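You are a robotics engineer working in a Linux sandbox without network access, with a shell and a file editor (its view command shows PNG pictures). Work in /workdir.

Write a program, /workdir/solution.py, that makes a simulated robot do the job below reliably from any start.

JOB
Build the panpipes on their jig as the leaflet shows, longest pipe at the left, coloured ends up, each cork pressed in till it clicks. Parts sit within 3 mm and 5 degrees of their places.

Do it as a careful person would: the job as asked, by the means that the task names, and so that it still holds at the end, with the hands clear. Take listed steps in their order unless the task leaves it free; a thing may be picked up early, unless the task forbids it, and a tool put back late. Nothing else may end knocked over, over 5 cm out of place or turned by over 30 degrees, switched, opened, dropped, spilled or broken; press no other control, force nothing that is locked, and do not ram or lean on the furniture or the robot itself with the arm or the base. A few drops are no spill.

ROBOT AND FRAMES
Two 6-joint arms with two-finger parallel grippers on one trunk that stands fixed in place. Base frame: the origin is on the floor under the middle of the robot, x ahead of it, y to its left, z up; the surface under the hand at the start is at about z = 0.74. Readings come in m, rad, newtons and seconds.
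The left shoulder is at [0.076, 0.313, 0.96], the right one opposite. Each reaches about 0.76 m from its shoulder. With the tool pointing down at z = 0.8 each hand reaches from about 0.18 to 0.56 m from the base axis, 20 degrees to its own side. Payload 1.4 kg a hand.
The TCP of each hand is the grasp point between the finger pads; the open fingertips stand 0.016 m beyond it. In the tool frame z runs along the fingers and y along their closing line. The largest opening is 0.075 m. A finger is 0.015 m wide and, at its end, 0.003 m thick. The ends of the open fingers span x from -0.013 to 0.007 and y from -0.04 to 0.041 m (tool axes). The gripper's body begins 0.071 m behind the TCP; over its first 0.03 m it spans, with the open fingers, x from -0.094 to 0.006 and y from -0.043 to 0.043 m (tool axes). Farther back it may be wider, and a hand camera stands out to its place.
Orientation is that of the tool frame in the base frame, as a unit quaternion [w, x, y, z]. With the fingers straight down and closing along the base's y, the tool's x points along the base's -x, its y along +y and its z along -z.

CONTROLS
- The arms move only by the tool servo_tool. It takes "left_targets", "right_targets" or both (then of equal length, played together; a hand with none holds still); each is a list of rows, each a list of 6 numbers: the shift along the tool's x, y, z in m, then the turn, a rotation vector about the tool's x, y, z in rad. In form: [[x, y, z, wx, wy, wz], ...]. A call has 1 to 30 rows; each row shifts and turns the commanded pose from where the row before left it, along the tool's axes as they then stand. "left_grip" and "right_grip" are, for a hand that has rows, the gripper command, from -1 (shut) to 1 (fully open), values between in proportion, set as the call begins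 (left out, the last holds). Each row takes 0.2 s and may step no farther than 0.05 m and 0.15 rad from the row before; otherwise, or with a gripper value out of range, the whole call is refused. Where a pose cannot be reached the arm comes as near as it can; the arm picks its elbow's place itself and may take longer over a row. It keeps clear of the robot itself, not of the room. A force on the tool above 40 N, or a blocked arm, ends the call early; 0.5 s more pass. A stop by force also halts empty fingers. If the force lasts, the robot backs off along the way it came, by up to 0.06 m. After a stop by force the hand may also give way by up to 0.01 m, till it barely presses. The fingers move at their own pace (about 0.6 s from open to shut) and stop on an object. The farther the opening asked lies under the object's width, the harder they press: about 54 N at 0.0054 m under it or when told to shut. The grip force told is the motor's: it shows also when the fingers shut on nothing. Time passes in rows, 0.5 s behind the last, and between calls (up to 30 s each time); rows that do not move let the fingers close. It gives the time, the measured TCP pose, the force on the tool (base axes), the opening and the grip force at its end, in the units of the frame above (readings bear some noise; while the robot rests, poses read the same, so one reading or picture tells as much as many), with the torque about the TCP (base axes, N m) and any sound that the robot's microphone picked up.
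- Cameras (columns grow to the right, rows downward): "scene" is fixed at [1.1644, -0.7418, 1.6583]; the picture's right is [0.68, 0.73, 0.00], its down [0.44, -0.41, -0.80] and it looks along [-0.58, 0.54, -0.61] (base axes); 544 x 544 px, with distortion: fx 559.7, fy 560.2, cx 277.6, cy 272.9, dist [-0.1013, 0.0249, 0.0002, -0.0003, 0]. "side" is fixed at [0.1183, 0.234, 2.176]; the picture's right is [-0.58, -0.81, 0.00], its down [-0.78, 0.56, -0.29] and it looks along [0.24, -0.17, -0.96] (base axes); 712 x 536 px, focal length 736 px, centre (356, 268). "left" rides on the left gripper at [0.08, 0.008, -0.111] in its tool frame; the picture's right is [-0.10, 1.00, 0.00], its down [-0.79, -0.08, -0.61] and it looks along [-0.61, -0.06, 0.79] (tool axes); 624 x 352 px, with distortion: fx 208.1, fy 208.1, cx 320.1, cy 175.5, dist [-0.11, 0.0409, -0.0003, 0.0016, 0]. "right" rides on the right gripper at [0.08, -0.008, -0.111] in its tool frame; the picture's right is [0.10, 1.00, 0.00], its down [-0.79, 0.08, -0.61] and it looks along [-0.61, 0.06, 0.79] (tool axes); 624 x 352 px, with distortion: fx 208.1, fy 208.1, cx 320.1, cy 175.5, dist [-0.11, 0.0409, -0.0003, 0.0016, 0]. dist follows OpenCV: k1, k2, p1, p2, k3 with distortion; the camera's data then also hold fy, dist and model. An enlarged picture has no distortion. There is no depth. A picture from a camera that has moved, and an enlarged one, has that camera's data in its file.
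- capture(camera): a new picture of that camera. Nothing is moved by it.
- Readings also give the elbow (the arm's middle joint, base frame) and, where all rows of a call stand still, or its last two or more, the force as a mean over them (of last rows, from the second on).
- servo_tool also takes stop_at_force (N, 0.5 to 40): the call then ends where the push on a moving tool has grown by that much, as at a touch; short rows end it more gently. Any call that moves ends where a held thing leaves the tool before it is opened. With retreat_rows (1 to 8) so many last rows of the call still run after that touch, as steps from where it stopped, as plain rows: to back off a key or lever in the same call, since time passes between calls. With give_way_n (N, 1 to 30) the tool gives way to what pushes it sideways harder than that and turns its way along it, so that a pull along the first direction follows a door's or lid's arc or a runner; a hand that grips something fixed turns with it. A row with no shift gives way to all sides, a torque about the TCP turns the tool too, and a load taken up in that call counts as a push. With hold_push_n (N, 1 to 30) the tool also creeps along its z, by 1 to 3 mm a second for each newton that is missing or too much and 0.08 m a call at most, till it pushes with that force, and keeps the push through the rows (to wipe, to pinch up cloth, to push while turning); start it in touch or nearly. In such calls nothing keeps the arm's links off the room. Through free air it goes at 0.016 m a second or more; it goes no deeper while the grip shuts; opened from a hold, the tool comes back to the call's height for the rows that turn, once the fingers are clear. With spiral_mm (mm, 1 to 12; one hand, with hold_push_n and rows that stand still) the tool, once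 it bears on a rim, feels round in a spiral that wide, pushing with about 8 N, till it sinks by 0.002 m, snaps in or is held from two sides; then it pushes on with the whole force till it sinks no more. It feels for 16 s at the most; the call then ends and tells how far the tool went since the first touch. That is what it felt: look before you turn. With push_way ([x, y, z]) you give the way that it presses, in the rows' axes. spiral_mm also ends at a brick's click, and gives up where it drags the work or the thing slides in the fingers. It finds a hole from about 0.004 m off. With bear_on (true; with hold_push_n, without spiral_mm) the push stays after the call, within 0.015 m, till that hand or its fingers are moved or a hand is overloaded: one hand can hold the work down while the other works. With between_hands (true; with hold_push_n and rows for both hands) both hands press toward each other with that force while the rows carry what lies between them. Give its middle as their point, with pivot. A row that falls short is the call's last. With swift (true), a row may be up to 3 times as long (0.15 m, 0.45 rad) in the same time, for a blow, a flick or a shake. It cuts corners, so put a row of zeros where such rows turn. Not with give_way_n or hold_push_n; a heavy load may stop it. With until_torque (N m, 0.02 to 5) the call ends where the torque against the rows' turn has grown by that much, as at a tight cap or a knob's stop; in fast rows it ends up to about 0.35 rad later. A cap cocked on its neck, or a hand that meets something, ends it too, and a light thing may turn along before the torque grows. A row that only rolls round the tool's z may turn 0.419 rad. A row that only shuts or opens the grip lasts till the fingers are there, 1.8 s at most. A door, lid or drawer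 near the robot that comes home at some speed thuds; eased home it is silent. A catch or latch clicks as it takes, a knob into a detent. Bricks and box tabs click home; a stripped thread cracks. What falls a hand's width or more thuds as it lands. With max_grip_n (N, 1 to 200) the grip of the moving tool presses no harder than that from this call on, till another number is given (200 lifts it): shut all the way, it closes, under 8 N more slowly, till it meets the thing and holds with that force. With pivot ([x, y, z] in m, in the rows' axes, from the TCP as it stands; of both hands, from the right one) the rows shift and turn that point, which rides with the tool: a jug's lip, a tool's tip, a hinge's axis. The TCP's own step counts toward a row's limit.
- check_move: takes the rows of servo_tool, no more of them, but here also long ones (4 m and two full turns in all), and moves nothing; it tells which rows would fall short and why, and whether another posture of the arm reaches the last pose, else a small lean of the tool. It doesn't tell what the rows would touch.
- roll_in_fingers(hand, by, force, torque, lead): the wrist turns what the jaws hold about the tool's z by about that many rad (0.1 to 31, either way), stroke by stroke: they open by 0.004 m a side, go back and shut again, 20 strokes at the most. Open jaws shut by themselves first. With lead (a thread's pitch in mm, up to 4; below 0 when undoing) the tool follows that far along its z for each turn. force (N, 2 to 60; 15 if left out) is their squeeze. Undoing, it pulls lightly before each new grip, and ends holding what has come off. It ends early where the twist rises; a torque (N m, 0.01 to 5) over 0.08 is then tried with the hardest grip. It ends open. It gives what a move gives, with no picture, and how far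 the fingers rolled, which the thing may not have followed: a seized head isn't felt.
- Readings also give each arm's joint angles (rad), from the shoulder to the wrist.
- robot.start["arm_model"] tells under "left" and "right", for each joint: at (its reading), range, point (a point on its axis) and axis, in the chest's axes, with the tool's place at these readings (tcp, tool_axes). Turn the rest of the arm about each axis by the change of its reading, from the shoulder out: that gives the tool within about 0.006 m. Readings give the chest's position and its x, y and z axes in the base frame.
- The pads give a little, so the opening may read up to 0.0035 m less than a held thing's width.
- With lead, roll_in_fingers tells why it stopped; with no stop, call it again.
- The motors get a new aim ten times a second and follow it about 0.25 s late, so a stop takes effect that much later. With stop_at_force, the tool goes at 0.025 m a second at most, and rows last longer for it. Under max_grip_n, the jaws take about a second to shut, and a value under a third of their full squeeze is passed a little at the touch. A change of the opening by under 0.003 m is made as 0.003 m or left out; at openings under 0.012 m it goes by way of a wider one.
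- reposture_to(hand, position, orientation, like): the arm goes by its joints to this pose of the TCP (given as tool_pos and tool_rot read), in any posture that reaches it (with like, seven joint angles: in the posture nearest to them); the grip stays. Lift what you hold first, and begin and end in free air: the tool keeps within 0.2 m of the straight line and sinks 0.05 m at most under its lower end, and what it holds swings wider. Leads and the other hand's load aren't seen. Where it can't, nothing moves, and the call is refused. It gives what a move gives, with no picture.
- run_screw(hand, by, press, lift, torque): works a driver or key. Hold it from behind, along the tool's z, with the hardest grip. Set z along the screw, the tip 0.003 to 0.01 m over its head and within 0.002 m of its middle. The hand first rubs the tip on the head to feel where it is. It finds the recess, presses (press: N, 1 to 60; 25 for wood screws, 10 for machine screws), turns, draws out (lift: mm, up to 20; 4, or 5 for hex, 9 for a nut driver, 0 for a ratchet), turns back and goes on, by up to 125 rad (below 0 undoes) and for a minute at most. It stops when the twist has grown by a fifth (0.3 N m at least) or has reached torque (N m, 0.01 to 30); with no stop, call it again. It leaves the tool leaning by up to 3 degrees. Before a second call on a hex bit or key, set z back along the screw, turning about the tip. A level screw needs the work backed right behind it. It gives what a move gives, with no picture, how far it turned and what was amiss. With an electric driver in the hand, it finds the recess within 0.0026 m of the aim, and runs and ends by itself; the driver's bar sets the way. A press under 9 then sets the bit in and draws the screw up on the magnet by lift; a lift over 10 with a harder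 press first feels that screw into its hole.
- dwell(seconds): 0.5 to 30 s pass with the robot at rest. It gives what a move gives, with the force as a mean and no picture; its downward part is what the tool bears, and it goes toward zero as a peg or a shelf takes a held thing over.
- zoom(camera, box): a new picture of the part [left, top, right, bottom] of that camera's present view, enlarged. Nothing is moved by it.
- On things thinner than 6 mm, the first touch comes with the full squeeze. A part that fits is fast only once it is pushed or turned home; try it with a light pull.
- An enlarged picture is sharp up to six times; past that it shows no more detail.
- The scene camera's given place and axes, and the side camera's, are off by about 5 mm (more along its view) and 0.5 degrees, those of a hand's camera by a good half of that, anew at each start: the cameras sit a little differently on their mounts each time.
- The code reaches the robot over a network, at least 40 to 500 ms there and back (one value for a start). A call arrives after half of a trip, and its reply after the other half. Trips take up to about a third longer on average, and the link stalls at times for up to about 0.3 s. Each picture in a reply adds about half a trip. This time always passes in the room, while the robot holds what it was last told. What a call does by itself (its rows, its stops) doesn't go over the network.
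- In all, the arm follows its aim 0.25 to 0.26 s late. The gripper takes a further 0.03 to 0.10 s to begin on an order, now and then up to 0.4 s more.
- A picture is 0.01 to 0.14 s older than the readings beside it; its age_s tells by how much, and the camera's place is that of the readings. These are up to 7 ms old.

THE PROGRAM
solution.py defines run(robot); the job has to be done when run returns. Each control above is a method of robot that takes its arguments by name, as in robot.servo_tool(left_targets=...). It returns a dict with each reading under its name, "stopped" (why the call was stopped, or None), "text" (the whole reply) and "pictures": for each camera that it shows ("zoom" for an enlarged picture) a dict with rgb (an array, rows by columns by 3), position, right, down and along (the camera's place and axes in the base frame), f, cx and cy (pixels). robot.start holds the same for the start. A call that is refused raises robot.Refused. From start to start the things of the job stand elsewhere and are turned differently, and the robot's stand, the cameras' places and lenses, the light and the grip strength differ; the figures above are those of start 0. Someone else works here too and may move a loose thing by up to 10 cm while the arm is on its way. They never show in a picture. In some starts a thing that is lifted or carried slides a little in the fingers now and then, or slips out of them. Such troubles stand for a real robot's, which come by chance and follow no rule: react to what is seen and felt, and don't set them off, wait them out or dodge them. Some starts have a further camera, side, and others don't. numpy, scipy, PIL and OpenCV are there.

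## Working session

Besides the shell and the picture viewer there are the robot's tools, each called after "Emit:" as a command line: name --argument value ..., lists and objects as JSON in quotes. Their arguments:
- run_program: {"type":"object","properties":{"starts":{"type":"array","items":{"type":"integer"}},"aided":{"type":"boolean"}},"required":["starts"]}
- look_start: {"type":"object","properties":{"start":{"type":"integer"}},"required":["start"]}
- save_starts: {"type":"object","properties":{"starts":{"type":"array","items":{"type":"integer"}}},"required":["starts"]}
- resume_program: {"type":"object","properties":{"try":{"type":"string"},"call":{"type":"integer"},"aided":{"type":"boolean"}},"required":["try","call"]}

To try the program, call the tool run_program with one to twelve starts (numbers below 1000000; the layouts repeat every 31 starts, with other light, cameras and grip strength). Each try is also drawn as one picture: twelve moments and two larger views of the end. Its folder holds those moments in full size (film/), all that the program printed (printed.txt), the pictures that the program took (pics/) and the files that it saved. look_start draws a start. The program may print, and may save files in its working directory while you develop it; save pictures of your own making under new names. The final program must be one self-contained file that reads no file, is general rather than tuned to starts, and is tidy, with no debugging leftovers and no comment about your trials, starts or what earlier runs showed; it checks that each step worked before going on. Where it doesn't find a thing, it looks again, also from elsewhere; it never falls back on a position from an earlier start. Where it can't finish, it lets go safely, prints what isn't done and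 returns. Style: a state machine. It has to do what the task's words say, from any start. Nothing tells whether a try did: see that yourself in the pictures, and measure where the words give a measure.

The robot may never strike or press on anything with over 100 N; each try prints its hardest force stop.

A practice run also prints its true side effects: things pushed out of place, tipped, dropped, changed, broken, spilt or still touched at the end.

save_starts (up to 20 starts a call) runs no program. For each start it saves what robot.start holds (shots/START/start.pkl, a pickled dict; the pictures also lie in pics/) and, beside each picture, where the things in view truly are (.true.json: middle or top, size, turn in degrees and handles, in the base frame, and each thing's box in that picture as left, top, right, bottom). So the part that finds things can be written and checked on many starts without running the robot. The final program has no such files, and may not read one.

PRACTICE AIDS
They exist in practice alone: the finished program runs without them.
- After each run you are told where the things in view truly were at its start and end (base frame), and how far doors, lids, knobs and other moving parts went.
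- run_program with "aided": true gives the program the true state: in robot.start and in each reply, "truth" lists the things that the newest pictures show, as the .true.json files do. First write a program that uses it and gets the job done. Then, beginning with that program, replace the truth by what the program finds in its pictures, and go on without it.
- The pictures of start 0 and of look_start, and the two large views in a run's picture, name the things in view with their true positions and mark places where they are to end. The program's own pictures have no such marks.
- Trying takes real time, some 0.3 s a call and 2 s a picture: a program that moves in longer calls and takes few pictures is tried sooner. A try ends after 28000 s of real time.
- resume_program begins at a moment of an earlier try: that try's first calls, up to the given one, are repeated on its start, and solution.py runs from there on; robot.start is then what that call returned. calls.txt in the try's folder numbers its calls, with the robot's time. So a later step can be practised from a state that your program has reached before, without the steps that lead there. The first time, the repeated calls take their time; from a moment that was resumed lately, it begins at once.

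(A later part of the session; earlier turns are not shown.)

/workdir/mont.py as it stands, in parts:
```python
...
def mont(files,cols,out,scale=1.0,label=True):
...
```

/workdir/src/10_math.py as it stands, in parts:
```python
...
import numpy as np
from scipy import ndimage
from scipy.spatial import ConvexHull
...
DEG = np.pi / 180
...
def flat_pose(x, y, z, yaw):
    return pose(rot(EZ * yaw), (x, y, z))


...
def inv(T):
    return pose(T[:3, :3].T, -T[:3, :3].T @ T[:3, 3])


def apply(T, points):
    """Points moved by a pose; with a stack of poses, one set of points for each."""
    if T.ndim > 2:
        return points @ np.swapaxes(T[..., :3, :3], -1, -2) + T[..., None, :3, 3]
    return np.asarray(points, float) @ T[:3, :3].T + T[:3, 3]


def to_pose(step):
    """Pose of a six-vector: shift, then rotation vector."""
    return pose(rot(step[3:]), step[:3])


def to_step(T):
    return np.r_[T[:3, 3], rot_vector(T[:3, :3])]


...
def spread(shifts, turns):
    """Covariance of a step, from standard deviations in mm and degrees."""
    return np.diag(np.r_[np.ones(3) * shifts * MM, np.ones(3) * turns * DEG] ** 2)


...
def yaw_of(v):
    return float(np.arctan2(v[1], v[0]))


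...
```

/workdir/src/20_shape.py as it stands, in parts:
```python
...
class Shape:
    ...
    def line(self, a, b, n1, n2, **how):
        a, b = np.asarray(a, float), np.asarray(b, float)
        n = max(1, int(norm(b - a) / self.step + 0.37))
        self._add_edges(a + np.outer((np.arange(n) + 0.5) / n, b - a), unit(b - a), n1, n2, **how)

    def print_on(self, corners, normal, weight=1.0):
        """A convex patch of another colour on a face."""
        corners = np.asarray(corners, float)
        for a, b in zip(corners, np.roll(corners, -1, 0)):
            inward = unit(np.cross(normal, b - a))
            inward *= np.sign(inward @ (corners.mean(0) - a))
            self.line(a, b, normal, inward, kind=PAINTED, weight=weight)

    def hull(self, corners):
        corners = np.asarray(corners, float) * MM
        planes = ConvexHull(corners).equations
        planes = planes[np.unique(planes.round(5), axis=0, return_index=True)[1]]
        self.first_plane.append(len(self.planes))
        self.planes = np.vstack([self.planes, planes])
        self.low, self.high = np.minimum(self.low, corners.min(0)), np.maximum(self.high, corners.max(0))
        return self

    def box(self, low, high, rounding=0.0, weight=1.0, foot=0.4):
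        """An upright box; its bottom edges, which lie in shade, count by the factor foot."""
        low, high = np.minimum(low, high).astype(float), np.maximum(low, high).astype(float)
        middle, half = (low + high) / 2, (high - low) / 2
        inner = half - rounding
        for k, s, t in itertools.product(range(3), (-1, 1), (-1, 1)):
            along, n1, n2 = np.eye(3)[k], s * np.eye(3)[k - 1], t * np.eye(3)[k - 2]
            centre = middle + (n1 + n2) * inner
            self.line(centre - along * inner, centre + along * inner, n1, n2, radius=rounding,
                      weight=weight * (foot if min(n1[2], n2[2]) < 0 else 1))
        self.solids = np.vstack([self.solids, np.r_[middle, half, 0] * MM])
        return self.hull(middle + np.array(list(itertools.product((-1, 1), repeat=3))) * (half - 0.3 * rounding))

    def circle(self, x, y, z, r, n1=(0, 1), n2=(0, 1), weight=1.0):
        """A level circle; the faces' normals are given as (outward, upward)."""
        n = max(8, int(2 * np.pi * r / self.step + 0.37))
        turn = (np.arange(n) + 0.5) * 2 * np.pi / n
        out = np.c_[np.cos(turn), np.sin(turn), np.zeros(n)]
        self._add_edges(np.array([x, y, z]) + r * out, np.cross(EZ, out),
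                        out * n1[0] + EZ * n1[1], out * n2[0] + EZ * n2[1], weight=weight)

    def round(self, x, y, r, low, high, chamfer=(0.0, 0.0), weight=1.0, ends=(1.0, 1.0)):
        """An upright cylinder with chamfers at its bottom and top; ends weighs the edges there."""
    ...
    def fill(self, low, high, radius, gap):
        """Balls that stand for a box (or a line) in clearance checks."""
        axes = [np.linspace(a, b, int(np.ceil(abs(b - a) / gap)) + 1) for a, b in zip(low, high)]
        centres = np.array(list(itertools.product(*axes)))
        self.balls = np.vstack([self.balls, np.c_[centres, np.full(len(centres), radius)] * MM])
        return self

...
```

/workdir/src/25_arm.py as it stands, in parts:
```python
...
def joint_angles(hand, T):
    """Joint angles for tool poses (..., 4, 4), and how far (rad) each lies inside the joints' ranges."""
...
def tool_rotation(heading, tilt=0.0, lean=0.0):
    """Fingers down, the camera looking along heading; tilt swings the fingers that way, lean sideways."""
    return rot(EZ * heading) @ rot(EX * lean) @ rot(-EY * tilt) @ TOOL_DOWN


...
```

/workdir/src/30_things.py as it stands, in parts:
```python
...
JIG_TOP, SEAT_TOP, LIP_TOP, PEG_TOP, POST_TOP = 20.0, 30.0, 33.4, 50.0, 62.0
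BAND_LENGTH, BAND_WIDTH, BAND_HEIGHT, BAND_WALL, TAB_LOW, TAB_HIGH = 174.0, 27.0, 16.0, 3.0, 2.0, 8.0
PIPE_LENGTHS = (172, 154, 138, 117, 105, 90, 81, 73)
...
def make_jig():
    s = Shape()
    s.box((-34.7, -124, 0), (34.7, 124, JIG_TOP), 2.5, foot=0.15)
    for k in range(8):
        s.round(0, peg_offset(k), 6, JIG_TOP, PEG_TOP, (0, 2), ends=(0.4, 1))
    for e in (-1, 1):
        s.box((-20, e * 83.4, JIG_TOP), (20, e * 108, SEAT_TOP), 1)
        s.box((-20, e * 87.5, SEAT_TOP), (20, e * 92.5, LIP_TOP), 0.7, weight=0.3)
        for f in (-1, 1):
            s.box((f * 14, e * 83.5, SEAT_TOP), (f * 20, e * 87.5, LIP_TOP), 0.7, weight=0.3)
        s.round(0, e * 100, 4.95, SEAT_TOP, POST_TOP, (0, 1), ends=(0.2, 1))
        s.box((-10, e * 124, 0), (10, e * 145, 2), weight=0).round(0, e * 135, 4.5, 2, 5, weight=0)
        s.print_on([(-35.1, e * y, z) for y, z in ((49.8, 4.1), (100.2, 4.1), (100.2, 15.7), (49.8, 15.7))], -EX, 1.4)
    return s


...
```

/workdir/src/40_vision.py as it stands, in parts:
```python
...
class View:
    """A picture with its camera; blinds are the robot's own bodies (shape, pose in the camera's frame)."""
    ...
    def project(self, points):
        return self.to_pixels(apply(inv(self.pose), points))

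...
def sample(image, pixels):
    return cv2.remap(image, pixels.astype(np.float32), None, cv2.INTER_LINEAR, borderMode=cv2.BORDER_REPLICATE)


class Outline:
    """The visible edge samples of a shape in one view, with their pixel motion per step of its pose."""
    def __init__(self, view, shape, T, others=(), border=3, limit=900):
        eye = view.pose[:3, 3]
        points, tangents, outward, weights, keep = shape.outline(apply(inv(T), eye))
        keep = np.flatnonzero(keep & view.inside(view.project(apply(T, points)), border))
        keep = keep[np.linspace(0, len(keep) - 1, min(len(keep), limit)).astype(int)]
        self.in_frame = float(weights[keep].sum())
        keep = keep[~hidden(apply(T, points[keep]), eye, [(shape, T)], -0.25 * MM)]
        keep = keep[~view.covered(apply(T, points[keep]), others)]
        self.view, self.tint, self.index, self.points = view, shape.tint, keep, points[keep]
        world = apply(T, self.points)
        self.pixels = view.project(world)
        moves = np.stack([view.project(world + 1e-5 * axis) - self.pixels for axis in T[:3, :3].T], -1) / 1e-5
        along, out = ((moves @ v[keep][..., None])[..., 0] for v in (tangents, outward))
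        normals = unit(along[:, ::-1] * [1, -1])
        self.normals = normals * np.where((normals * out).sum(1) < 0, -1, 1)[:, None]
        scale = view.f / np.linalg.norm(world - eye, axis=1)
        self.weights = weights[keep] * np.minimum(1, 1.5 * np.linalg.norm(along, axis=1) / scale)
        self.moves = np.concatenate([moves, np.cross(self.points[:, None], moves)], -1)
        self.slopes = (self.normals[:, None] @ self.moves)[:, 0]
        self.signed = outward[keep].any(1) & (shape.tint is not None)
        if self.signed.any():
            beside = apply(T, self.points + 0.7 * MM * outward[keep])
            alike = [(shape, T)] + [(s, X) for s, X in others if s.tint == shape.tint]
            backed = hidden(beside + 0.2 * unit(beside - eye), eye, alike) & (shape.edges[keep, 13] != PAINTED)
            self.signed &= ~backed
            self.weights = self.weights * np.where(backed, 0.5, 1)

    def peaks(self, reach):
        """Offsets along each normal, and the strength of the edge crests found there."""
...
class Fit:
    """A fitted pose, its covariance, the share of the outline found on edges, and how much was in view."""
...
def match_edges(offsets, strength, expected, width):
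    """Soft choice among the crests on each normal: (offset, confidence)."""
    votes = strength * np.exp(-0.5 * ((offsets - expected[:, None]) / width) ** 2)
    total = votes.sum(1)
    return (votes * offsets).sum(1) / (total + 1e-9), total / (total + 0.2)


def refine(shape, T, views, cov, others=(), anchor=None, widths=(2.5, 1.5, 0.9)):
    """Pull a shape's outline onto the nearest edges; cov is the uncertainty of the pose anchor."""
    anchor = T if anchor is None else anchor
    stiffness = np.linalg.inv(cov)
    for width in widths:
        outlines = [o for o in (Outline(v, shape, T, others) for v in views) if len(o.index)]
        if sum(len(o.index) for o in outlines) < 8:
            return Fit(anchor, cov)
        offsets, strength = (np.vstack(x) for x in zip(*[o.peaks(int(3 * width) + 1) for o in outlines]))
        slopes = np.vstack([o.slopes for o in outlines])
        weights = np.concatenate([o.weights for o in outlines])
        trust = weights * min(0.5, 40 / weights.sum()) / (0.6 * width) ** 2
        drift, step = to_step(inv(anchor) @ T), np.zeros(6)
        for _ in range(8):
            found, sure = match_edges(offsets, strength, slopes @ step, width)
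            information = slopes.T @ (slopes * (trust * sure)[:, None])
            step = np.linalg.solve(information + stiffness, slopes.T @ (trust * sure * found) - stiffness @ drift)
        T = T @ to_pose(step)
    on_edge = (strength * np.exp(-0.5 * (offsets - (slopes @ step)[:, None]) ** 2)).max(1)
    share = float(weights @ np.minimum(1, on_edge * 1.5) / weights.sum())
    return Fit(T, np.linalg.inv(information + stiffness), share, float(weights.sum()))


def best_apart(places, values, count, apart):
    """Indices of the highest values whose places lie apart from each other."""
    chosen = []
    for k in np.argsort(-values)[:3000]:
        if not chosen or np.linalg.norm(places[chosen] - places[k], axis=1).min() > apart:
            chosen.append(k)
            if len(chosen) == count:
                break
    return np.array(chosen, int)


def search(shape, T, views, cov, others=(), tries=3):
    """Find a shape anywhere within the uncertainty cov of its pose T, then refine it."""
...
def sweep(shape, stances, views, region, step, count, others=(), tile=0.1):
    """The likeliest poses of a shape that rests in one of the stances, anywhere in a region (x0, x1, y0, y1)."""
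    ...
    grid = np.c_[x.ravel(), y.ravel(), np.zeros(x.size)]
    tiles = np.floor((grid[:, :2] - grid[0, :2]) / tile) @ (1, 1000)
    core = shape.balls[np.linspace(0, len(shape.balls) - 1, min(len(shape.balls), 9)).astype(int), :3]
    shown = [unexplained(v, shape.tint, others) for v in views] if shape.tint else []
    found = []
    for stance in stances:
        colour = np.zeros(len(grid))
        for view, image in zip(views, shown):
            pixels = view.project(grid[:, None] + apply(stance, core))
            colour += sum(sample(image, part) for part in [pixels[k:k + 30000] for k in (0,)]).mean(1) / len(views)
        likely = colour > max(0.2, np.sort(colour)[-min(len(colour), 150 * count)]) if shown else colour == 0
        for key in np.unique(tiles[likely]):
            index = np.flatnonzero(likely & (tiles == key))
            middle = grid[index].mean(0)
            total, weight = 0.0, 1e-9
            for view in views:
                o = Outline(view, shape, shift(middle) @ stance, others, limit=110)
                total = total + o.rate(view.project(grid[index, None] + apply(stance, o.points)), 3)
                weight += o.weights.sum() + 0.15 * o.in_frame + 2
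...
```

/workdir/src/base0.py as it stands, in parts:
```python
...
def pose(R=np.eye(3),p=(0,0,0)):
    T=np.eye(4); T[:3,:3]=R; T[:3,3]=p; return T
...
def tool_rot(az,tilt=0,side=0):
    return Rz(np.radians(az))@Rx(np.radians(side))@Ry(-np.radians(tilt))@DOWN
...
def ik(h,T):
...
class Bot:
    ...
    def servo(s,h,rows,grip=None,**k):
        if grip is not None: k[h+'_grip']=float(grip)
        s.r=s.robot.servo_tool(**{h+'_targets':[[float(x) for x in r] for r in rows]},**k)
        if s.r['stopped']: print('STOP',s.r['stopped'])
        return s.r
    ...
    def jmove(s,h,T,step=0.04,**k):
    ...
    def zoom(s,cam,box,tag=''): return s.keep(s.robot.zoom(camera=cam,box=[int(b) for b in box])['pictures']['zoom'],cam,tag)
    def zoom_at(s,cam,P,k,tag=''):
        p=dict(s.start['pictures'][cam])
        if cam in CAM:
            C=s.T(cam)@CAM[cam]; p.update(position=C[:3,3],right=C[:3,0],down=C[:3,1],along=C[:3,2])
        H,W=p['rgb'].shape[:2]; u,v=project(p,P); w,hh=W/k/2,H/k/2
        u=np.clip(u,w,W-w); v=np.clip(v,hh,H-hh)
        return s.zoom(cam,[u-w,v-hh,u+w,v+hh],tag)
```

View /workdir/v/a.png

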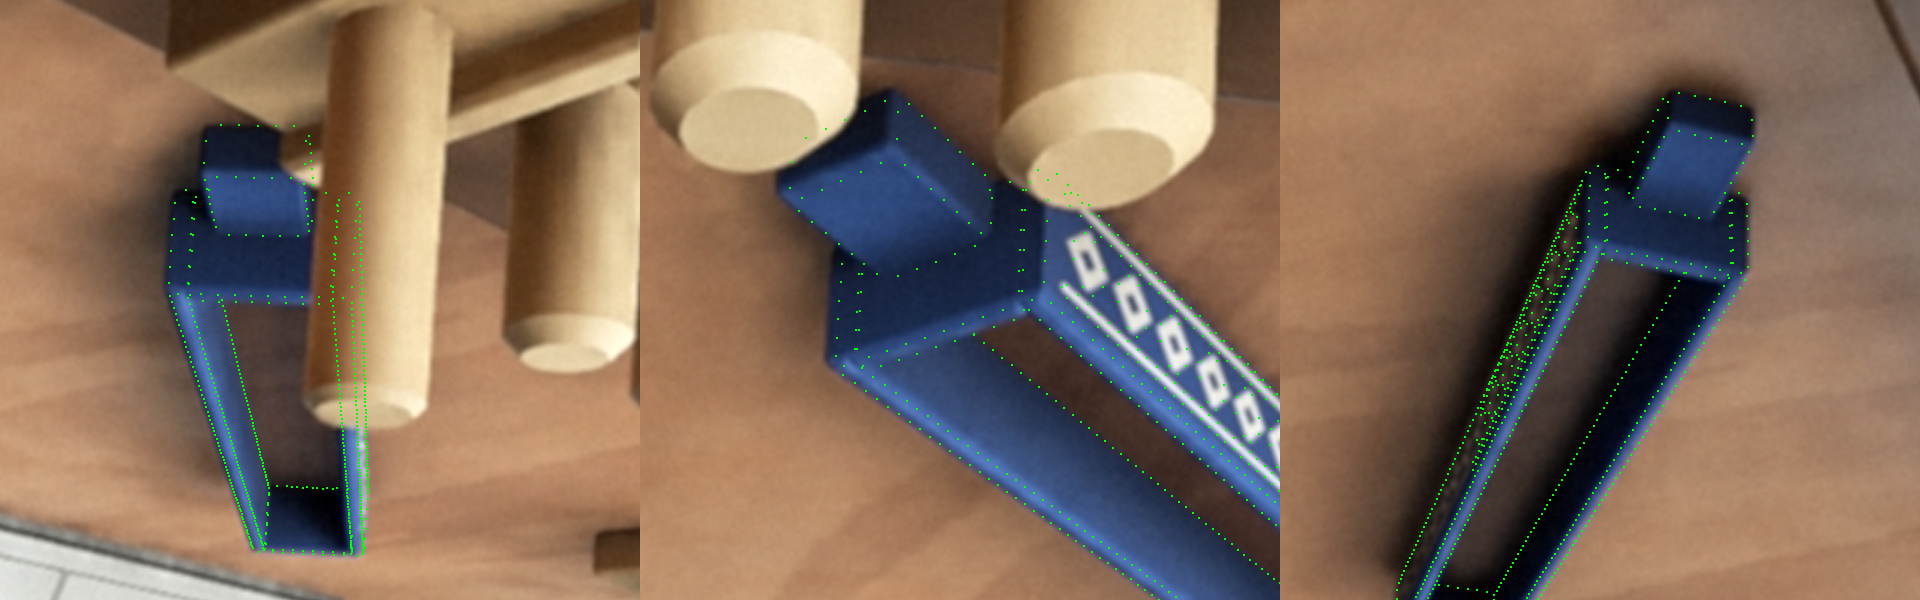

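```bash
cd /workdir; python3 - <<'E'
p='src/20_shape.py'; s=open(p).read()
a=s.index('    def box('); b=s.index('    def circle')
s=s[:a]+'''    def box_edges(self, low, high, rounding, weight=(1, 1, 1), foot=0.4, hollow=False):
        """The edges of an upright box, or of the hollow of a sleeve; weight is by the edges' direction.

        The bottom edges, which lie in shade, count by the factor foot.
        """
        middle, half = (low + high) / 2, (high - low) / 2
        flip = np.array([-1, -1, 1]) if hollow else np.ones(3)
        inner = half - rounding * flip
        for k, s, t in itertools.product(range(2 if hollow else 3), (-1, 1), (-1, 1)):
            along, n1, n2 = np.eye(3)[k], s * np.eye(3)[k - 1], t * np.eye(3)[k - 2]
            centre = middle + (n1 + n2) * inner
            self.line(centre - along * (half - rounding), centre + along * (half - rounding), n1 * flip, n2 * flip,
                      radius=rounding, weight=weight[k] * (foot if min(n1[2], n2[2]) < 0 else 1))

    def box(self, low, high, rounding=0.0, weight=1.0, foot=0.4):
        low, high = np.minimum(low, high).astype(float), np.maximum(low, high).astype(float)
        middle, half = (low + high) / 2, (high - low) / 2
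        self.box_edges(low, high, rounding, [weight] * 3, foot)
        self.solids = np.vstack([self.solids, np.r_[middle, half, 0] * MM])
        return self.hull(middle + np.array(list(itertools.product((-1, 1), repeat=3))) * (half - 0.3 * rounding))

'''+s[b:]
open(p,'w').write(s)
p='src/30_things.py'; s=open(p).read()
s=s.replace("BAND_WALL, TAB_LOW, TAB_HIGH = 174.0, 27.0, 16.0, 3.0, 2.0, 8.0","BAND_WALL, TAB_HEIGHT = 174.0, 27.0, 16.0, 3.0, 7.0")
a=s.index('    for e in (-1, 1):\n        s.box((e * (w - t)'); b=s.index('    return s\n\n\ndef make_pipe')
s=s[:a]+'''    outer, inner = np.array([w, l, h]), np.array([w - t, l - t, h])
    s.box_edges(-outer, outer, 0.8, (3, 1, 3), 0.7)
    s.box_edges(-inner, inner, 0.8, (3, 0.8, 3), 0.7, hollow=True)
    for e in (-1, 1):
        s.box((e * (w - t), -l, -h), (e * w, l, h), 0.8, weight=0).box((-w, e * (l - t), -h), (w, e * l, h), 0.8, weight=0)
        s.fill((e * (w - 4), 4 - l, -4), (e * (w - 4), l - 4, 4), 4, 14)
        if tabs:
            s.box((-7, e * (l - 2), -h), (7, e * 107, TAB_HEIGHT - h), 0.8, weight=1.5, foot=0.7)
            s.fill((-3.5, e * 94, 3.5 - h), (3.5, e * 103.5, 3.5 - h), 3.5, 10)
        x = e * (w + 0.25)
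        for z in (-5.5, 5.5):
            s.print_on([(x, -83.5, z - 0.8), (x, 83.5, z - 0.8), (x, 83.5, z + 0.8), (x, -83.5, z + 0.8)], e * EX, 0.3)
        for y in np.arange(-7, 8) * 11.14:
            s.print_on([(x, y - 4.9, 0), (x, y, 4.2), (x, y + 4.9, 0), (x, y, -4.2)], e * EX, 0.5)
'''+s[b:]
open(p,'w').write(s)
p='src/40_vision.py'; s=open(p).read()
s=s.replace('''            pixels = view.project(grid[:, None] + apply(stance, core))
            colour += sum(sample(image, part) for part in [pixels[k:k + 30000] for k in (0,)]).mean(1) / len(views)
''','''            colour += sample(image, view.project(grid[:, None] + apply(stance, core))).mean(1) / len(views)
''')
open(p,'w').write(s)
E
cat > exp.py <<'E'
def run(robot):
    b=Bot(robot)
    Z=[[0]*6]*3
    for h,s in (('left',1),('right',-1)):
        T=b.T(h); T[2,3]=max(T[2,3],1.03)
        if ik(h,T) is not None: b.line(h,T)
        b.jmove(h,pose(tool_rot(-8*s,19),[0.30,0.04+0.17*s,1.12])); b.servo(h,Z)
    for h,s in (('left',1),('right',-1)):
        b.zoom(h,[160,0,472,176],'survey')
    b.zoom_at('right',np.array([0.5,-0.17,0.75]),3.5,'corks')
E
cat src/base0.py exp.py > solution.py
```

```text
(no output)
```

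Emit:
run_program --starts '[1,4,13,22]'

```text
start 1: the program crashed; ended at 1 s after 1 calls; force stops 0; side effects: none; picture: runs/009_start1/film.png
truly, at the start (base frame, m): plain band middle [0.288, -0.011, 0.748], turned 68.0 degrees; strap band middle [0.596, 0.03, 0.748], turned 92.0 degrees; cane pipe middle [0.544, 0.25, 0.838], turned -87.0 degrees; cane pipe middle [0.547, 0.198, 0.829], turned -87.0 degrees; cane pipe middle [0.542, 0.302, 0.821], turned -87.0 degrees; cane pipe middle [0.49, 0.299, 0.81], turned -87.0 degrees; cane pipe middle [0.495, 0.195, 0.804], turned -87.0 degrees; cane pipe middle [0.44, 0.244, 0.797], turned -87.0 degrees; cane pipe middle [0.443, 0.192, 0.792], turned -87.0 degrees; cane pipe middle [0.438, 0.296, 0.788], turned -87.0 degrees; tuning cork middle [0.395, -0.163, 0.749], turned 5.0 degrees; tuning cork middle [0.394, -0.245, 0.749], turned -131.0 degrees; tuning cork middle [0.417, -0.336, 0.749], turned -88.0 degrees; tuning cork middle [0.501, -0.168, 0.749], turned 37.0 degrees; tuning cork middle [0.48, -0.343, 0.749], turned 33.0 degrees; tuning cork middle [0.608, -0.181, 0.749], turned -128.0 degrees
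truly, at the end (base frame, m): plain band middle [0.288, -0.011, 0.748], turned 68.0 degrees; strap band middle [0.596, 0.03, 0.748], turned 92.0 degrees; cane pipe middle [0.544, 0.25, 0.838], turned -87.0 degrees; cane pipe middle [0.547, 0.198, 0.829], turned -87.0 degrees; cane pipe middle [0.542, 0.302, 0.821], turned -87.0 degrees; cane pipe middle [0.49, 0.299, 0.81], turned -87.0 degrees; cane pipe middle [0.495, 0.195, 0.804], turned -87.0 degrees; cane pipe middle [0.44, 0.244, 0.797], turned -87.0 degrees; cane pipe middle [0.443, 0.192, 0.792], turned -87.0 degrees; cane pipe middle [0.438, 0.296, 0.788], turned -87.0 degrees; tuning cork middle [0.395, -0.163, 0.749], turned 5.0 degrees; tuning cork middle [0.394, -0.245, 0.749], turned -131.0 degrees; tuning cork middle [0.417, -0.336, 0.749], turned -88.0 degrees; tuning cork middle [0.501, -0.168, 0.749], turned 37.0 degrees; tuning cork middle [0.48, -0.343, 0.749], turned 33.0 degrees; tuning cork middle [0.608, -0.181, 0.749], turned -128.0 degrees
Traceback (most recent call last):
  File "solution.py", line 103, in run
    b.jmove(h,pose(tool_rot(-8*s,19),[0.30,0.04+0.17*s,1.12])); b.servo(h,Z)
    ~~~~~~~^^^^^^^^^^^^^^^^^^^^^^^^^^^^^^^^^^^^^^^^^^^^^^^^^^^
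  File "solution.py", line 72, in jmove
    assert b is not None,'unreachable'
           ^^^^^^^^^^^^^
AssertionError: unreachable

start 4: the program crashed; ended at 1 s after 1 calls; force stops 0; side effects: none; picture: runs/009_start4/film.png
truly, at the start (base frame, m): plain band middle [0.572, 0.041, 0.748], turned 132.0 degrees; strap band middle [0.348, 0.001, 0.748], turned 73.0 degrees; cane pipe middle [0.556, 0.279, 0.838], turned -83.0 degrees; cane pipe middle [0.562, 0.227, 0.829], turned -83.0 degrees; cane pipe middle [0.55, 0.331, 0.821], turned -83.0 degrees; cane pipe middle [0.498, 0.325, 0.81], turned -83.0 degrees; cane pipe middle [0.511, 0.221, 0.804], turned -83.0 degrees; cane pipe middle [0.453, 0.267, 0.797], turned -83.0 degrees; cane pipe middle [0.459, 0.215, 0.792], turned -83.0 degrees; cane pipe middle [0.447, 0.318, 0.788], turned -83.0 degrees; tuning cork middle [0.451, -0.177, 0.749], turned 147.0 degrees; tuning cork middle [0.364, -0.263, 0.749], turned 85.0 degrees; tuning cork middle [0.388, -0.309, 0.749], turned -67.0 degrees; tuning cork middle [0.49, -0.213, 0.76], turned -90.0 degrees; tuning cork middle [0.512, -0.356, 0.749], turned -91.0 degrees; tuning cork middle [0.542, -0.174, 0.749], turned 3.0 degrees
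truly, at the end (base frame, m): plain band middle [0.572, 0.041, 0.748], turned 132.0 degrees; strap band middle [0.348, 0.001, 0.748], turned 73.0 degrees; cane pipe middle [0.556, 0.279, 0.838], turned -83.0 degrees; cane pipe middle [0.562, 0.227, 0.829], turned -83.0 degrees; cane pipe middle [0.55, 0.331, 0.821], turned -83.0 degrees; cane pipe middle [0.498, 0.325, 0.81], turned -83.0 degrees; cane pipe middle [0.511, 0.221, 0.804], turned -83.0 degrees; cane pipe middle [0.453, 0.267, 0.797], turned -83.0 degrees; cane pipe middle [0.459, 0.215, 0.792], turned -83.0 degrees; cane pipe middle [0.447, 0.318, 0.788], turned -83.0 degrees; tuning cork middle [0.451, -0.177, 0.749], turned 147.0 degrees; tuning cork middle [0.364, -0.263, 0.749], turned 85.0 degrees; tuning cork middle [0.388, -0.309, 0.749], turned -67.0 degrees; tuning cork middle [0.49, -0.213, 0.76], turned -90.0 degrees; tuning cork middle [0.512, -0.356, 0.749], turned -91.0 degrees; tuning cork middle [0.542, -0.174, 0.749], turned 3.0 degrees
Traceback (most recent call last):
  File "solution.py", line 103, in run
    b.jmove(h,pose(tool_rot(-8*s,19),[0.30,0.04+0.17*s,1.12])); b.servo(h,Z)
    ~~~~~~~^^^^^^^^^^^^^^^^^^^^^^^^^^^^^^^^^^^^^^^^^^^^^^^^^^^
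  File "solution.py", line 72, in jmove
    assert b is not None,'unreachable'
           ^^^^^^^^^^^^^
AssertionError: unreachable

start 13: the program crashed; ended at 1 s after 1 calls; force stops 0; side effects: none; picture: runs/009_start13/film.png
truly, at the start (base frame, m): plain band middle [0.324, 0.049, 0.748], turned 111.0 degrees; strap band middle [0.654, 0.081, 0.748], turned -115.0 degrees; cane pipe middle [0.469, 0.306, 0.838], turned -117.0 degrees; cane pipe middle [0.445, 0.26, 0.829], turned -117.0 degrees; cane pipe middle [0.493, 0.352, 0.821], turned -117.0 degrees; cane pipe middle [0.446, 0.376, 0.81], turned -117.0 degrees; cane pipe middle [0.399, 0.284, 0.804], turned -117.0 degrees; cane pipe middle [0.376, 0.354, 0.797], turned -117.0 degrees; cane pipe middle [0.353, 0.307, 0.792], turned -117.0 degrees; cane pipe middle [0.4, 0.4, 0.788], turned -117.0 degrees; tuning cork middle [0.419, -0.014, 0.749], turned -178.0 degrees; tuning cork middle [0.493, -0.11, 0.76], turned -90.0 degrees; tuning cork middle [0.473, -0.187, 0.749], turned 17.0 degrees; tuning cork middle [0.568, -0.009, 0.749], turned 24.0 degrees; tuning cork middle [0.517, -0.209, 0.749], turned 94.0 degrees; tuning cork middle [0.645, -0.077, 0.749], turned -24.0 degrees
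truly, at the end (base frame, m): plain band middle [0.324, 0.049, 0.748], turned 111.0 degrees; strap band middle [0.654, 0.081, 0.748], turned -115.0 degrees; cane pipe middle [0.469, 0.306, 0.838], turned -117.0 degrees; cane pipe middle [0.445, 0.26, 0.829], turned -117.0 degrees; cane pipe middle [0.493, 0.352, 0.821], turned -117.0 degrees; cane pipe middle [0.446, 0.376, 0.81], turned -117.0 degrees; cane pipe middle [0.399, 0.284, 0.804], turned -117.0 degrees; cane pipe middle [0.376, 0.354, 0.797], turned -117.0 degrees; cane pipe middle [0.353, 0.307, 0.792], turned -117.0 degrees; cane pipe middle [0.4, 0.4, 0.788], turned -117.0 degrees; tuning cork middle [0.419, -0.014, 0.749], turned -178.0 degrees; tuning cork middle [0.493, -0.11, 0.76], turned -90.0 degrees; tuning cork middle [0.473, -0.187, 0.749], turned 17.0 degrees; tuning cork middle [0.568, -0.009, 0.749], turned 24.0 degrees; tuning cork middle [0.517, -0.209, 0.749], turned 94.0 degrees; tuning cork middle [0.645, -0.077, 0.749], turned -24.0 degrees
Traceback (most recent call last):
  File "solution.py", line 103, in run
    b.jmove(h,pose(tool_rot(-8*s,19),[0.30,0.04+0.17*s,1.12])); b.servo(h,Z)
    ~~~~~~~^^^^^^^^^^^^^^^^^^^^^^^^^^^^^^^^^^^^^^^^^^^^^^^^^^^
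  File "solution.py", line 72, in jmove
    assert b is not None,'unreachable'
           ^^^^^^^^^^^^^
AssertionError: unreachable

start 22: the program crashed; ended at 1 s after 1 calls; force stops 0; side effects: none; picture: runs/009_start22/film.png
truly, at the start (base frame, m): plain band middle [0.623, -0.001, 0.748], turned 73.0 degrees; strap band middle [0.393, -0.022, 0.748], turned -115.0 degrees; cane pipe middle [0.465, 0.294, 0.838], turned -95.0 degrees; cane pipe middle [0.461, 0.242, 0.829], turned -95.0 degrees; cane pipe middle [0.47, 0.346, 0.821], turned -95.0 degrees; cane pipe middle [0.418, 0.35, 0.81], turned -95.0 degrees; cane pipe middle [0.409, 0.247, 0.804], turned -95.0 degrees; cane pipe middle [0.362, 0.303, 0.797], turned -95.0 degrees; cane pipe middle [0.357, 0.251, 0.792], turned -95.0 degrees; cane pipe middle [0.366, 0.355, 0.788], turned -95.0 degrees; tuning cork middle [0.446, -0.174, 0.749], turned 173.0 degrees; tuning cork middle [0.493, -0.21, 0.76], turned -90.0 degrees; tuning cork middle [0.397, -0.268, 0.749], turned 118.0 degrees; tuning cork middle [0.528, -0.126, 0.749], turned 114.0 degrees; tuning cork middle [0.54, -0.257, 0.76], turned -90.0 degrees; tuning cork middle [0.627, -0.179, 0.749], turned 175.0 degrees
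truly, at the end (base frame, m): plain band middle [0.623, -0.001, 0.748], turned 73.0 degrees; strap band middle [0.393, -0.022, 0.748], turned -115.0 degrees; cane pipe middle [0.465, 0.294, 0.838], turned -95.0 degrees; cane pipe middle [0.461, 0.242, 0.829], turned -95.0 degrees; cane pipe middle [0.47, 0.346, 0.821], turned -95.0 degrees; cane pipe middle [0.418, 0.35, 0.81], turned -95.0 degrees; cane pipe middle [0.409, 0.247, 0.804], turned -95.0 degrees; cane pipe middle [0.362, 0.303, 0.797], turned -95.0 degrees; cane pipe middle [0.357, 0.251, 0.792], turned -95.0 degrees; cane pipe middle [0.366, 0.355, 0.788], turned -95.0 degrees; tuning cork middle [0.446, -0.174, 0.749], turned 173.0 degrees; tuning cork middle [0.493, -0.21, 0.76], turned -90.0 degrees; tuning cork middle [0.397, -0.268, 0.749], turned 118.0 degrees; tuning cork middle [0.528, -0.126, 0.749], turned 114.0 degrees; tuning cork middle [0.54, -0.257, 0.76], turned -90.0 degrees; tuning cork middle [0.627, -0.179, 0.749], turned 175.0 degrees
Traceback (most recent call last):
  File "solution.py", line 103, in run
    b.jmove(h,pose(tool_rot(-8*s,19),[0.30,0.04+0.17*s,1.12])); b.servo(h,Z)
    ~~~~~~~^^^^^^^^^^^^^^^^^^^^^^^^^^^^^^^^^^^^^^^^^^^^^^^^^^^
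  File "solution.py", line 72, in jmove
    assert b is not None,'unreachable'
           ^^^^^^^^^^^^^
AssertionError: unreachable
```

```bash
cd /workdir; cat > t.py <<'E'
from ba import *
for tilt in (0,10,20,30):
    print('tilt',tilt)
    for z in (0.98,1.02,1.06,1.10,1.14):
        row=[]
        for x in (0.24,0.28,0.32,0.36,0.40,0.44):
            T=pose(tool_rotation(0,tilt*DEG),[x,0.22,z]); q,room=joint_angles('left',T); row.append(room/DEG)
        c=apply(T,[0.08,0,-0.111]); print(z,np.round(row),'cam dx,z',(c-T[:3,3])[0].round(3),c[2].round(3), 'clear from',np.round([(c-T[:3,3])[0]+(c[2]-0.74)*np.tan((tilt+a)*DEG) for a in (-2,29,55)],2))
E
python3 t.py
```

```text
tilt 0
0.98 [12. 13. 12. 10.  6. -1.] cam dx,z -0.08 1.091 clear from [-0.09  0.11  0.42]
1.02 [  3.   3.   3.   0.  -5. -15.] cam dx,z -0.08 1.131 clear from [-0.09  0.14  0.48]
1.06 [ -6.  -6.  -7. -11. -18. -68.] cam dx,z -0.08 1.171 clear from [-0.1   0.16  0.54]
1.1 [ -16.  -16.  -19.  -25.  -70. -133.] cam dx,z -0.08 1.211 clear from [-0.1   0.18  0.59]
1.14 [ -27.  -29.  -37.  -85. -142. -205.] cam dx,z -0.08 1.251 clear from [-0.1   0.2   0.65]
tilt 10
0.98 [18. 21. 21. 21. 19. 15.] cam dx,z -0.098 1.075 clear from [-0.05  0.17  0.62]
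1.02 [10. 11. 12. 11.  9.  4.] cam dx,z -0.098 1.115 clear from [-0.05  0.21  0.71]
1.06 [ 1.  2.  3.  1. -2. -9.] cam dx,z -0.098 1.155 clear from [-0.04  0.24  0.79]
1.1 [ -8.  -7.  -8. -10. -17. -63.] cam dx,z -0.098 1.195 clear from [-0.03  0.27  0.88]
1.14 [ -19.  -19.  -21.  -30.  -80. -136.] cam dx,z -0.098 1.235 clear from [-0.03  0.3   0.96]
tilt 20
0.98 [24. 27. 31. 32. 31. 29.] cam dx,z -0.113 1.057 clear from [-0.01  0.25  1.07]
1.02 [16. 20. 22. 23. 22. 20.] cam dx,z -0.113 1.097 clear from [0.   0.3  1.22]
1.06 [ 8. 11. 13. 13. 12.  9.] cam dx,z -0.113 1.137 clear from [0.02 0.34 1.37]
1.1 [-1.  2.  3.  3.  1. -5.] cam dx,z -0.113 1.177 clear from [0.03 0.39 1.52]
1.14 [-10.  -8.  -8. -10. -16. -61.] cam dx,z -0.113 1.217 clear from [0.04 0.44 1.67]
tilt 30
0.98 [18. 22. 25. 29. 34. 39.] cam dx,z -0.125 1.036 clear from [0.03 0.37 3.26]
1.02 [20. 27. 31. 34. 35. 34.] cam dx,z -0.125 1.076 clear from [0.05 0.43 3.72]
1.06 [15. 19. 23. 25. 25. 25.] cam dx,z -0.125 1.116 clear from [0.08 0.5  4.17]
1.1 [ 6. 11. 14. 15. 16. 14.] cam dx,z -0.125 1.156 clear from [0.1  0.57 4.63]
1.14 [-2.  2.  4.  5.  4.  0.] cam dx,z -0.125 1.196 clear from [0.12 0.63 5.09]
```

```bash
cd /workdir; python3 - <<'E'
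p='src/40_vision.py'; s=open(p).read()
s=s.replace('''        self.signed = outward[keep].any(1) & (shape.tint is not None)
''','''        self.rim = outward[keep].any(1)
        self.signed = self.rim & (shape.tint is not None)
''')
a=s.index('def refine('); b=s.index('def best_apart')
s=s[:a]+'''def refine(shape, T, views, cov, others=(), anchor=None, widths=(2.5, 1.5, 0.9)):
    """Pull a shape's outline onto the nearest edges; cov is the uncertainty of the pose anchor.

    A seventh unknown lets the whole outline swell or shrink a little, as blur and shading make it do.
    """
    anchor = T if anchor is None else anchor
    stiffness = np.linalg.inv(linalg.block_diag(cov, 0.4 ** 2))
    for width in widths:
        outlines = [o for o in (Outline(v, shape, T, others) for v in views) if len(o.index)]
        if sum(len(o.index) for o in outlines) < 8:
            return Fit(anchor, cov)
        offsets, strength = (np.vstack(x) for x in zip(*[o.peaks(int(3 * width) + 1) for o in outlines]))
        slopes = np.vstack([np.c_[o.slopes, o.rim] for o in outlines])
        weights = np.concatenate([o.weights for o in outlines])
        trust = weights * min(0.5, 40 / weights.sum()) / (0.6 * width) ** 2
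        drift, step = np.r_[to_step(inv(anchor) @ T), 0], np.zeros(7)
        for _ in range(8):
            found, sure = match_edges(offsets, strength, slopes @ step, width)
            information = slopes.T @ (slopes * (trust * sure)[:, None]) + stiffness
            step = np.linalg.solve(information, slopes.T @ (trust * sure * found) - stiffness @ drift)
        T = T @ to_pose(step[:6])
    on_edge = (strength * np.exp(-0.5 * (offsets - (slopes @ step)[:, None]) ** 2)).max(1)
    share = float(weights @ np.minimum(1, on_edge * 1.5) / weights.sum())
    return Fit(T, np.linalg.inv(information)[:6, :6], share, float(weights.sum()))


'''+s[b:]
open(p,'w').write(s)
E
sed -i 's/^from scipy import ndimage/from scipy import linalg, ndimage/' src/10_math.py
cat > t.py <<'E'
from ba import *
import sys
res={}
ims=[]
for s in range(int(sys.argv[1]),int(sys.argv[2])):
    d=pickle.load(open(f'shots/{s}/start.pkl','rb')); best={}
    t=time.time()
    for cam in ('side','scene'):
        if cam not in d['pictures']: continue
        v=View(d['pictures'][cam]); cov=spread([6,6,3],[1,1,3])
        for name,shape,yaws,reg in (('jig',JIG,np.arange(-6,7,6),(0.36,0.6,-0.15,0.3)),('block',BLOCK,np.arange(-42,45,6),(0.36,0.64,-0.36,0.08)),('stand',FULL_STAND,np.arange(-45,46,6),(0.32,0.66,0.14,0.52))):
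            c=sweep(shape,[flat_pose(0,0,TABLE,a*DEG) for a in yaws],[v],reg,0.008,3)
            for T in c:
                F=search(shape,T,[v],cov,tries=2); sc=F.share*F.seen**0.2
                if name not in best or sc>best[name][0]: best[name]=(sc,F,cam,v,shape)
    tr=json.load(open(f'shots/{s}/pics/000_scene.true.json'))['things']
    print(s,round(time.time()-t),' | '.join(f"{n} {b[2]} {b[1].share:.2f} {b[1].pose[:2,3]} {yaw_of(b[1].pose[:3,0])/DEG:.0f}" for n,b in best.items()),flush=True)
    res[s]={n:b[1].pose for n,b in best.items()}
pickle.dump(res,open(f'v/lay{sys.argv[1]}.pkl','wb'))
E
export OMP_NUM_THREADS=1 OPENBLAS_NUM_THREADS=1; (python3 t.py 0 16 > v/o1.txt 2>&1 &  python3 t.py 16 31 > v/o2.txt 2>&1; wait); cat v/o1.txt v/o2.txt
```

```text
0 4 jig scene 0.91 [0.455 0.092] -0 | block scene 0.95 [ 0.481 -0.146] -0 | stand scene 0.88 [0.558 0.327] -8
1 4 jig side 0.93 [ 0.461 -0.018] 0 | block side 0.96 [ 0.491 -0.258] 0 | stand side 0.90 [0.493 0.249] 3
2 4 jig scene 0.86 [0.531 0.065] 0 | block side 0.86 [ 0.548 -0.201] -5 | stand side 0.83 [0.544 0.278] -0
3 4 jig side 0.90 [0.468 0.085] -0 | block scene 0.86 [ 0.516 -0.166] 4 | stand scene 0.90 [0.545 0.322] -24
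4 4 jig side 0.94 [ 0.461 -0.025] -0 | block side 0.90 [ 0.491 -0.264] 0 | stand scene 0.89 [0.512 0.269] 7
5 4 jig scene 0.86 [0.465 0.048] 0 | block scene 0.87 [ 0.478 -0.249] 13 | stand side 0.89 [0.427 0.254] 34
6 4 jig side 0.92 [0.459 0.135] -0 | block side 0.87 [ 0.495 -0.097] 3 | stand side 0.87 [0.493 0.39 ] 4
7 4 jig scene 0.92 [0.522 0.031] -0 | block scene 0.84 [ 0.552 -0.211] -0 | stand scene 0.84 [0.467 0.276] -9
8 4 jig side 0.93 [0.459 0.178] 0 | block side 0.88 [ 0.518 -0.036] 19 | stand scene 0.84 [0.453 0.444] 13
9 3 jig side 0.89 [0.501 0.179] -0 | block scene 0.90 [ 0.541 -0.06 ] -0 | stand side 0.85 [0.459 0.442] -1
10 3 jig scene 0.94 [0.473 0.029] -0 | block scene 0.91 [ 0.501 -0.21 ] -0 | stand scene 0.91 [0.424 0.272] -1
11 4 jig side 0.88 [0.458 0.133] 0 | block scene 0.91 [ 0.478 -0.108] -0 | stand scene 0.83 [0.439 0.404] 21
12 4 jig side 0.96 [0.459 0.078] 0 | block side 0.95 [ 0.489 -0.163] 0 | stand scene 0.86 [0.552 0.338] 13
13 3 jig side 0.93 [0.506 0.13 ] -0 | block scene 0.92 [ 0.535 -0.109] -0 | stand scene 0.87 [0.416 0.335] -27
14 3 jig scene 0.86 [0.45  0.109] -0 | block scene 0.87 [ 0.418 -0.149] 10 | stand side 0.91 [0.372 0.278] 24
15 4 jig side 0.90 [ 0.46  -0.015] 0 | block side 0.89 [ 0.491 -0.254] 0 | stand side 0.86 [0.563 0.25 ] -14
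16 4 jig side 0.93 [0.45  0.028] 0 | block side 0.91 [ 0.527 -0.223] 13 | stand side 0.93 [0.377 0.264] 3
17 4 jig side 0.87 [0.504 0.086] -0 | block side 0.89 [ 0.524 -0.152] 4 | stand scene 0.77 [0.517 0.349] -15
18 4 jig scene 0.90 [0.463 0.039] -0 | block side 0.88 [ 0.487 -0.21 ] 0 | stand scene 0.80 [0.494 0.321] -30
19 4 jig side 0.93 [0.452 0.068] 0 | block scene 0.80 [ 0.496 -0.202] 17 | stand scene 0.89 [0.429 0.353] 1
20 4 jig scene 0.87 [0.456 0.034] -1 | block side 0.90 [ 0.481 -0.227] 0 | stand scene 0.90 [0.551 0.311] 3
21 5 jig side 0.92 [0.46  0.082] 0 | block scene 0.88 [ 0.482 -0.149] -0 | stand scene 0.87 [0.513 0.343] -6
22 4 jig side 0.92 [0.508 0.026] -0 | block scene 0.83 [ 0.542 -0.203] -0 | stand scene 0.85 [0.417 0.302] -5
23 4 jig side 0.91 [0.5   0.032] -0 | block scene 0.89 [ 0.536 -0.205] 0 | stand scene 0.80 [0.508 0.29 ] 3
24 4 jig side 0.94 [0.458 0.081] 0 | block side 0.94 [ 0.485 -0.182] 3 | stand scene 0.85 [0.488 0.318] 8
25 3 jig side 0.93 [ 0.463 -0.01 ] 0 | block side 0.88 [ 0.494 -0.25 ] 0 | stand side 0.89 [0.507 0.262] 10
26 3 jig scene 0.87 [0.452 0.125] 0 | block scene 0.83 [ 0.482 -0.114] 0 | stand scene 0.82 [0.347 0.404] 7
27 4 jig scene 0.91 [0.465 0.082] -0 | block scene 0.93 [ 0.492 -0.156] -0 | stand side 0.87 [0.485 0.33 ] -1
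28 4 jig side 0.90 [0.511 0.027] -0 | block scene 0.87 [ 0.54 -0.21] -0 | stand scene 0.82 [0.459 0.313] 34
29 3 jig side 0.95 [ 0.457 -0.026] 0 | block side 0.92 [ 0.487 -0.267] 0 | stand scene 0.84 [0.587 0.274] 16
30 4 jig side 0.93 [0.456 0.079] -0 | block scene 0.78 [ 0.463 -0.168] -9 | stand scene 0.80 [0.505 0.346] -15
```

```bash
cd /workdir; cat > t.py <<'E'
from ba import *
lay={**pickle.load(open('v/lay0.pkl','rb')),**pickle.load(open('v/lay16.pkl','rb'))}
pickle.dump(lay,open('v/lay.pkl','wb'))
ims=[]
for s in range(0,31):
    d=pickle.load(open(f'shots/{s}/start.pkl','rb')); v=View(d['pictures'].get('side',d['pictures']['scene']))
    J=lay[s]['jig']; res=0.004
    X,Y=np.meshgrid(J[0,3]+np.arange(0.42,-0.36,-res),J[1,3]+np.arange(0.56,-0.56,-res),indexing='ij')
    im=sample(v.rgb[:,:,::-1],v.project(np.stack([X,Y,0*X+0.742],-1)))
    im[int((0.42-0.25)/res),::3]=(0,255,0)
    cv2.putText(im,f'{s} {J[0,3]:.2f}',(2,190),0,0.45,(0,255,255)); ims.append(im)
mont(ims,7,'v/a.png')
E
python3 t.py
```

```text
(no output)
```

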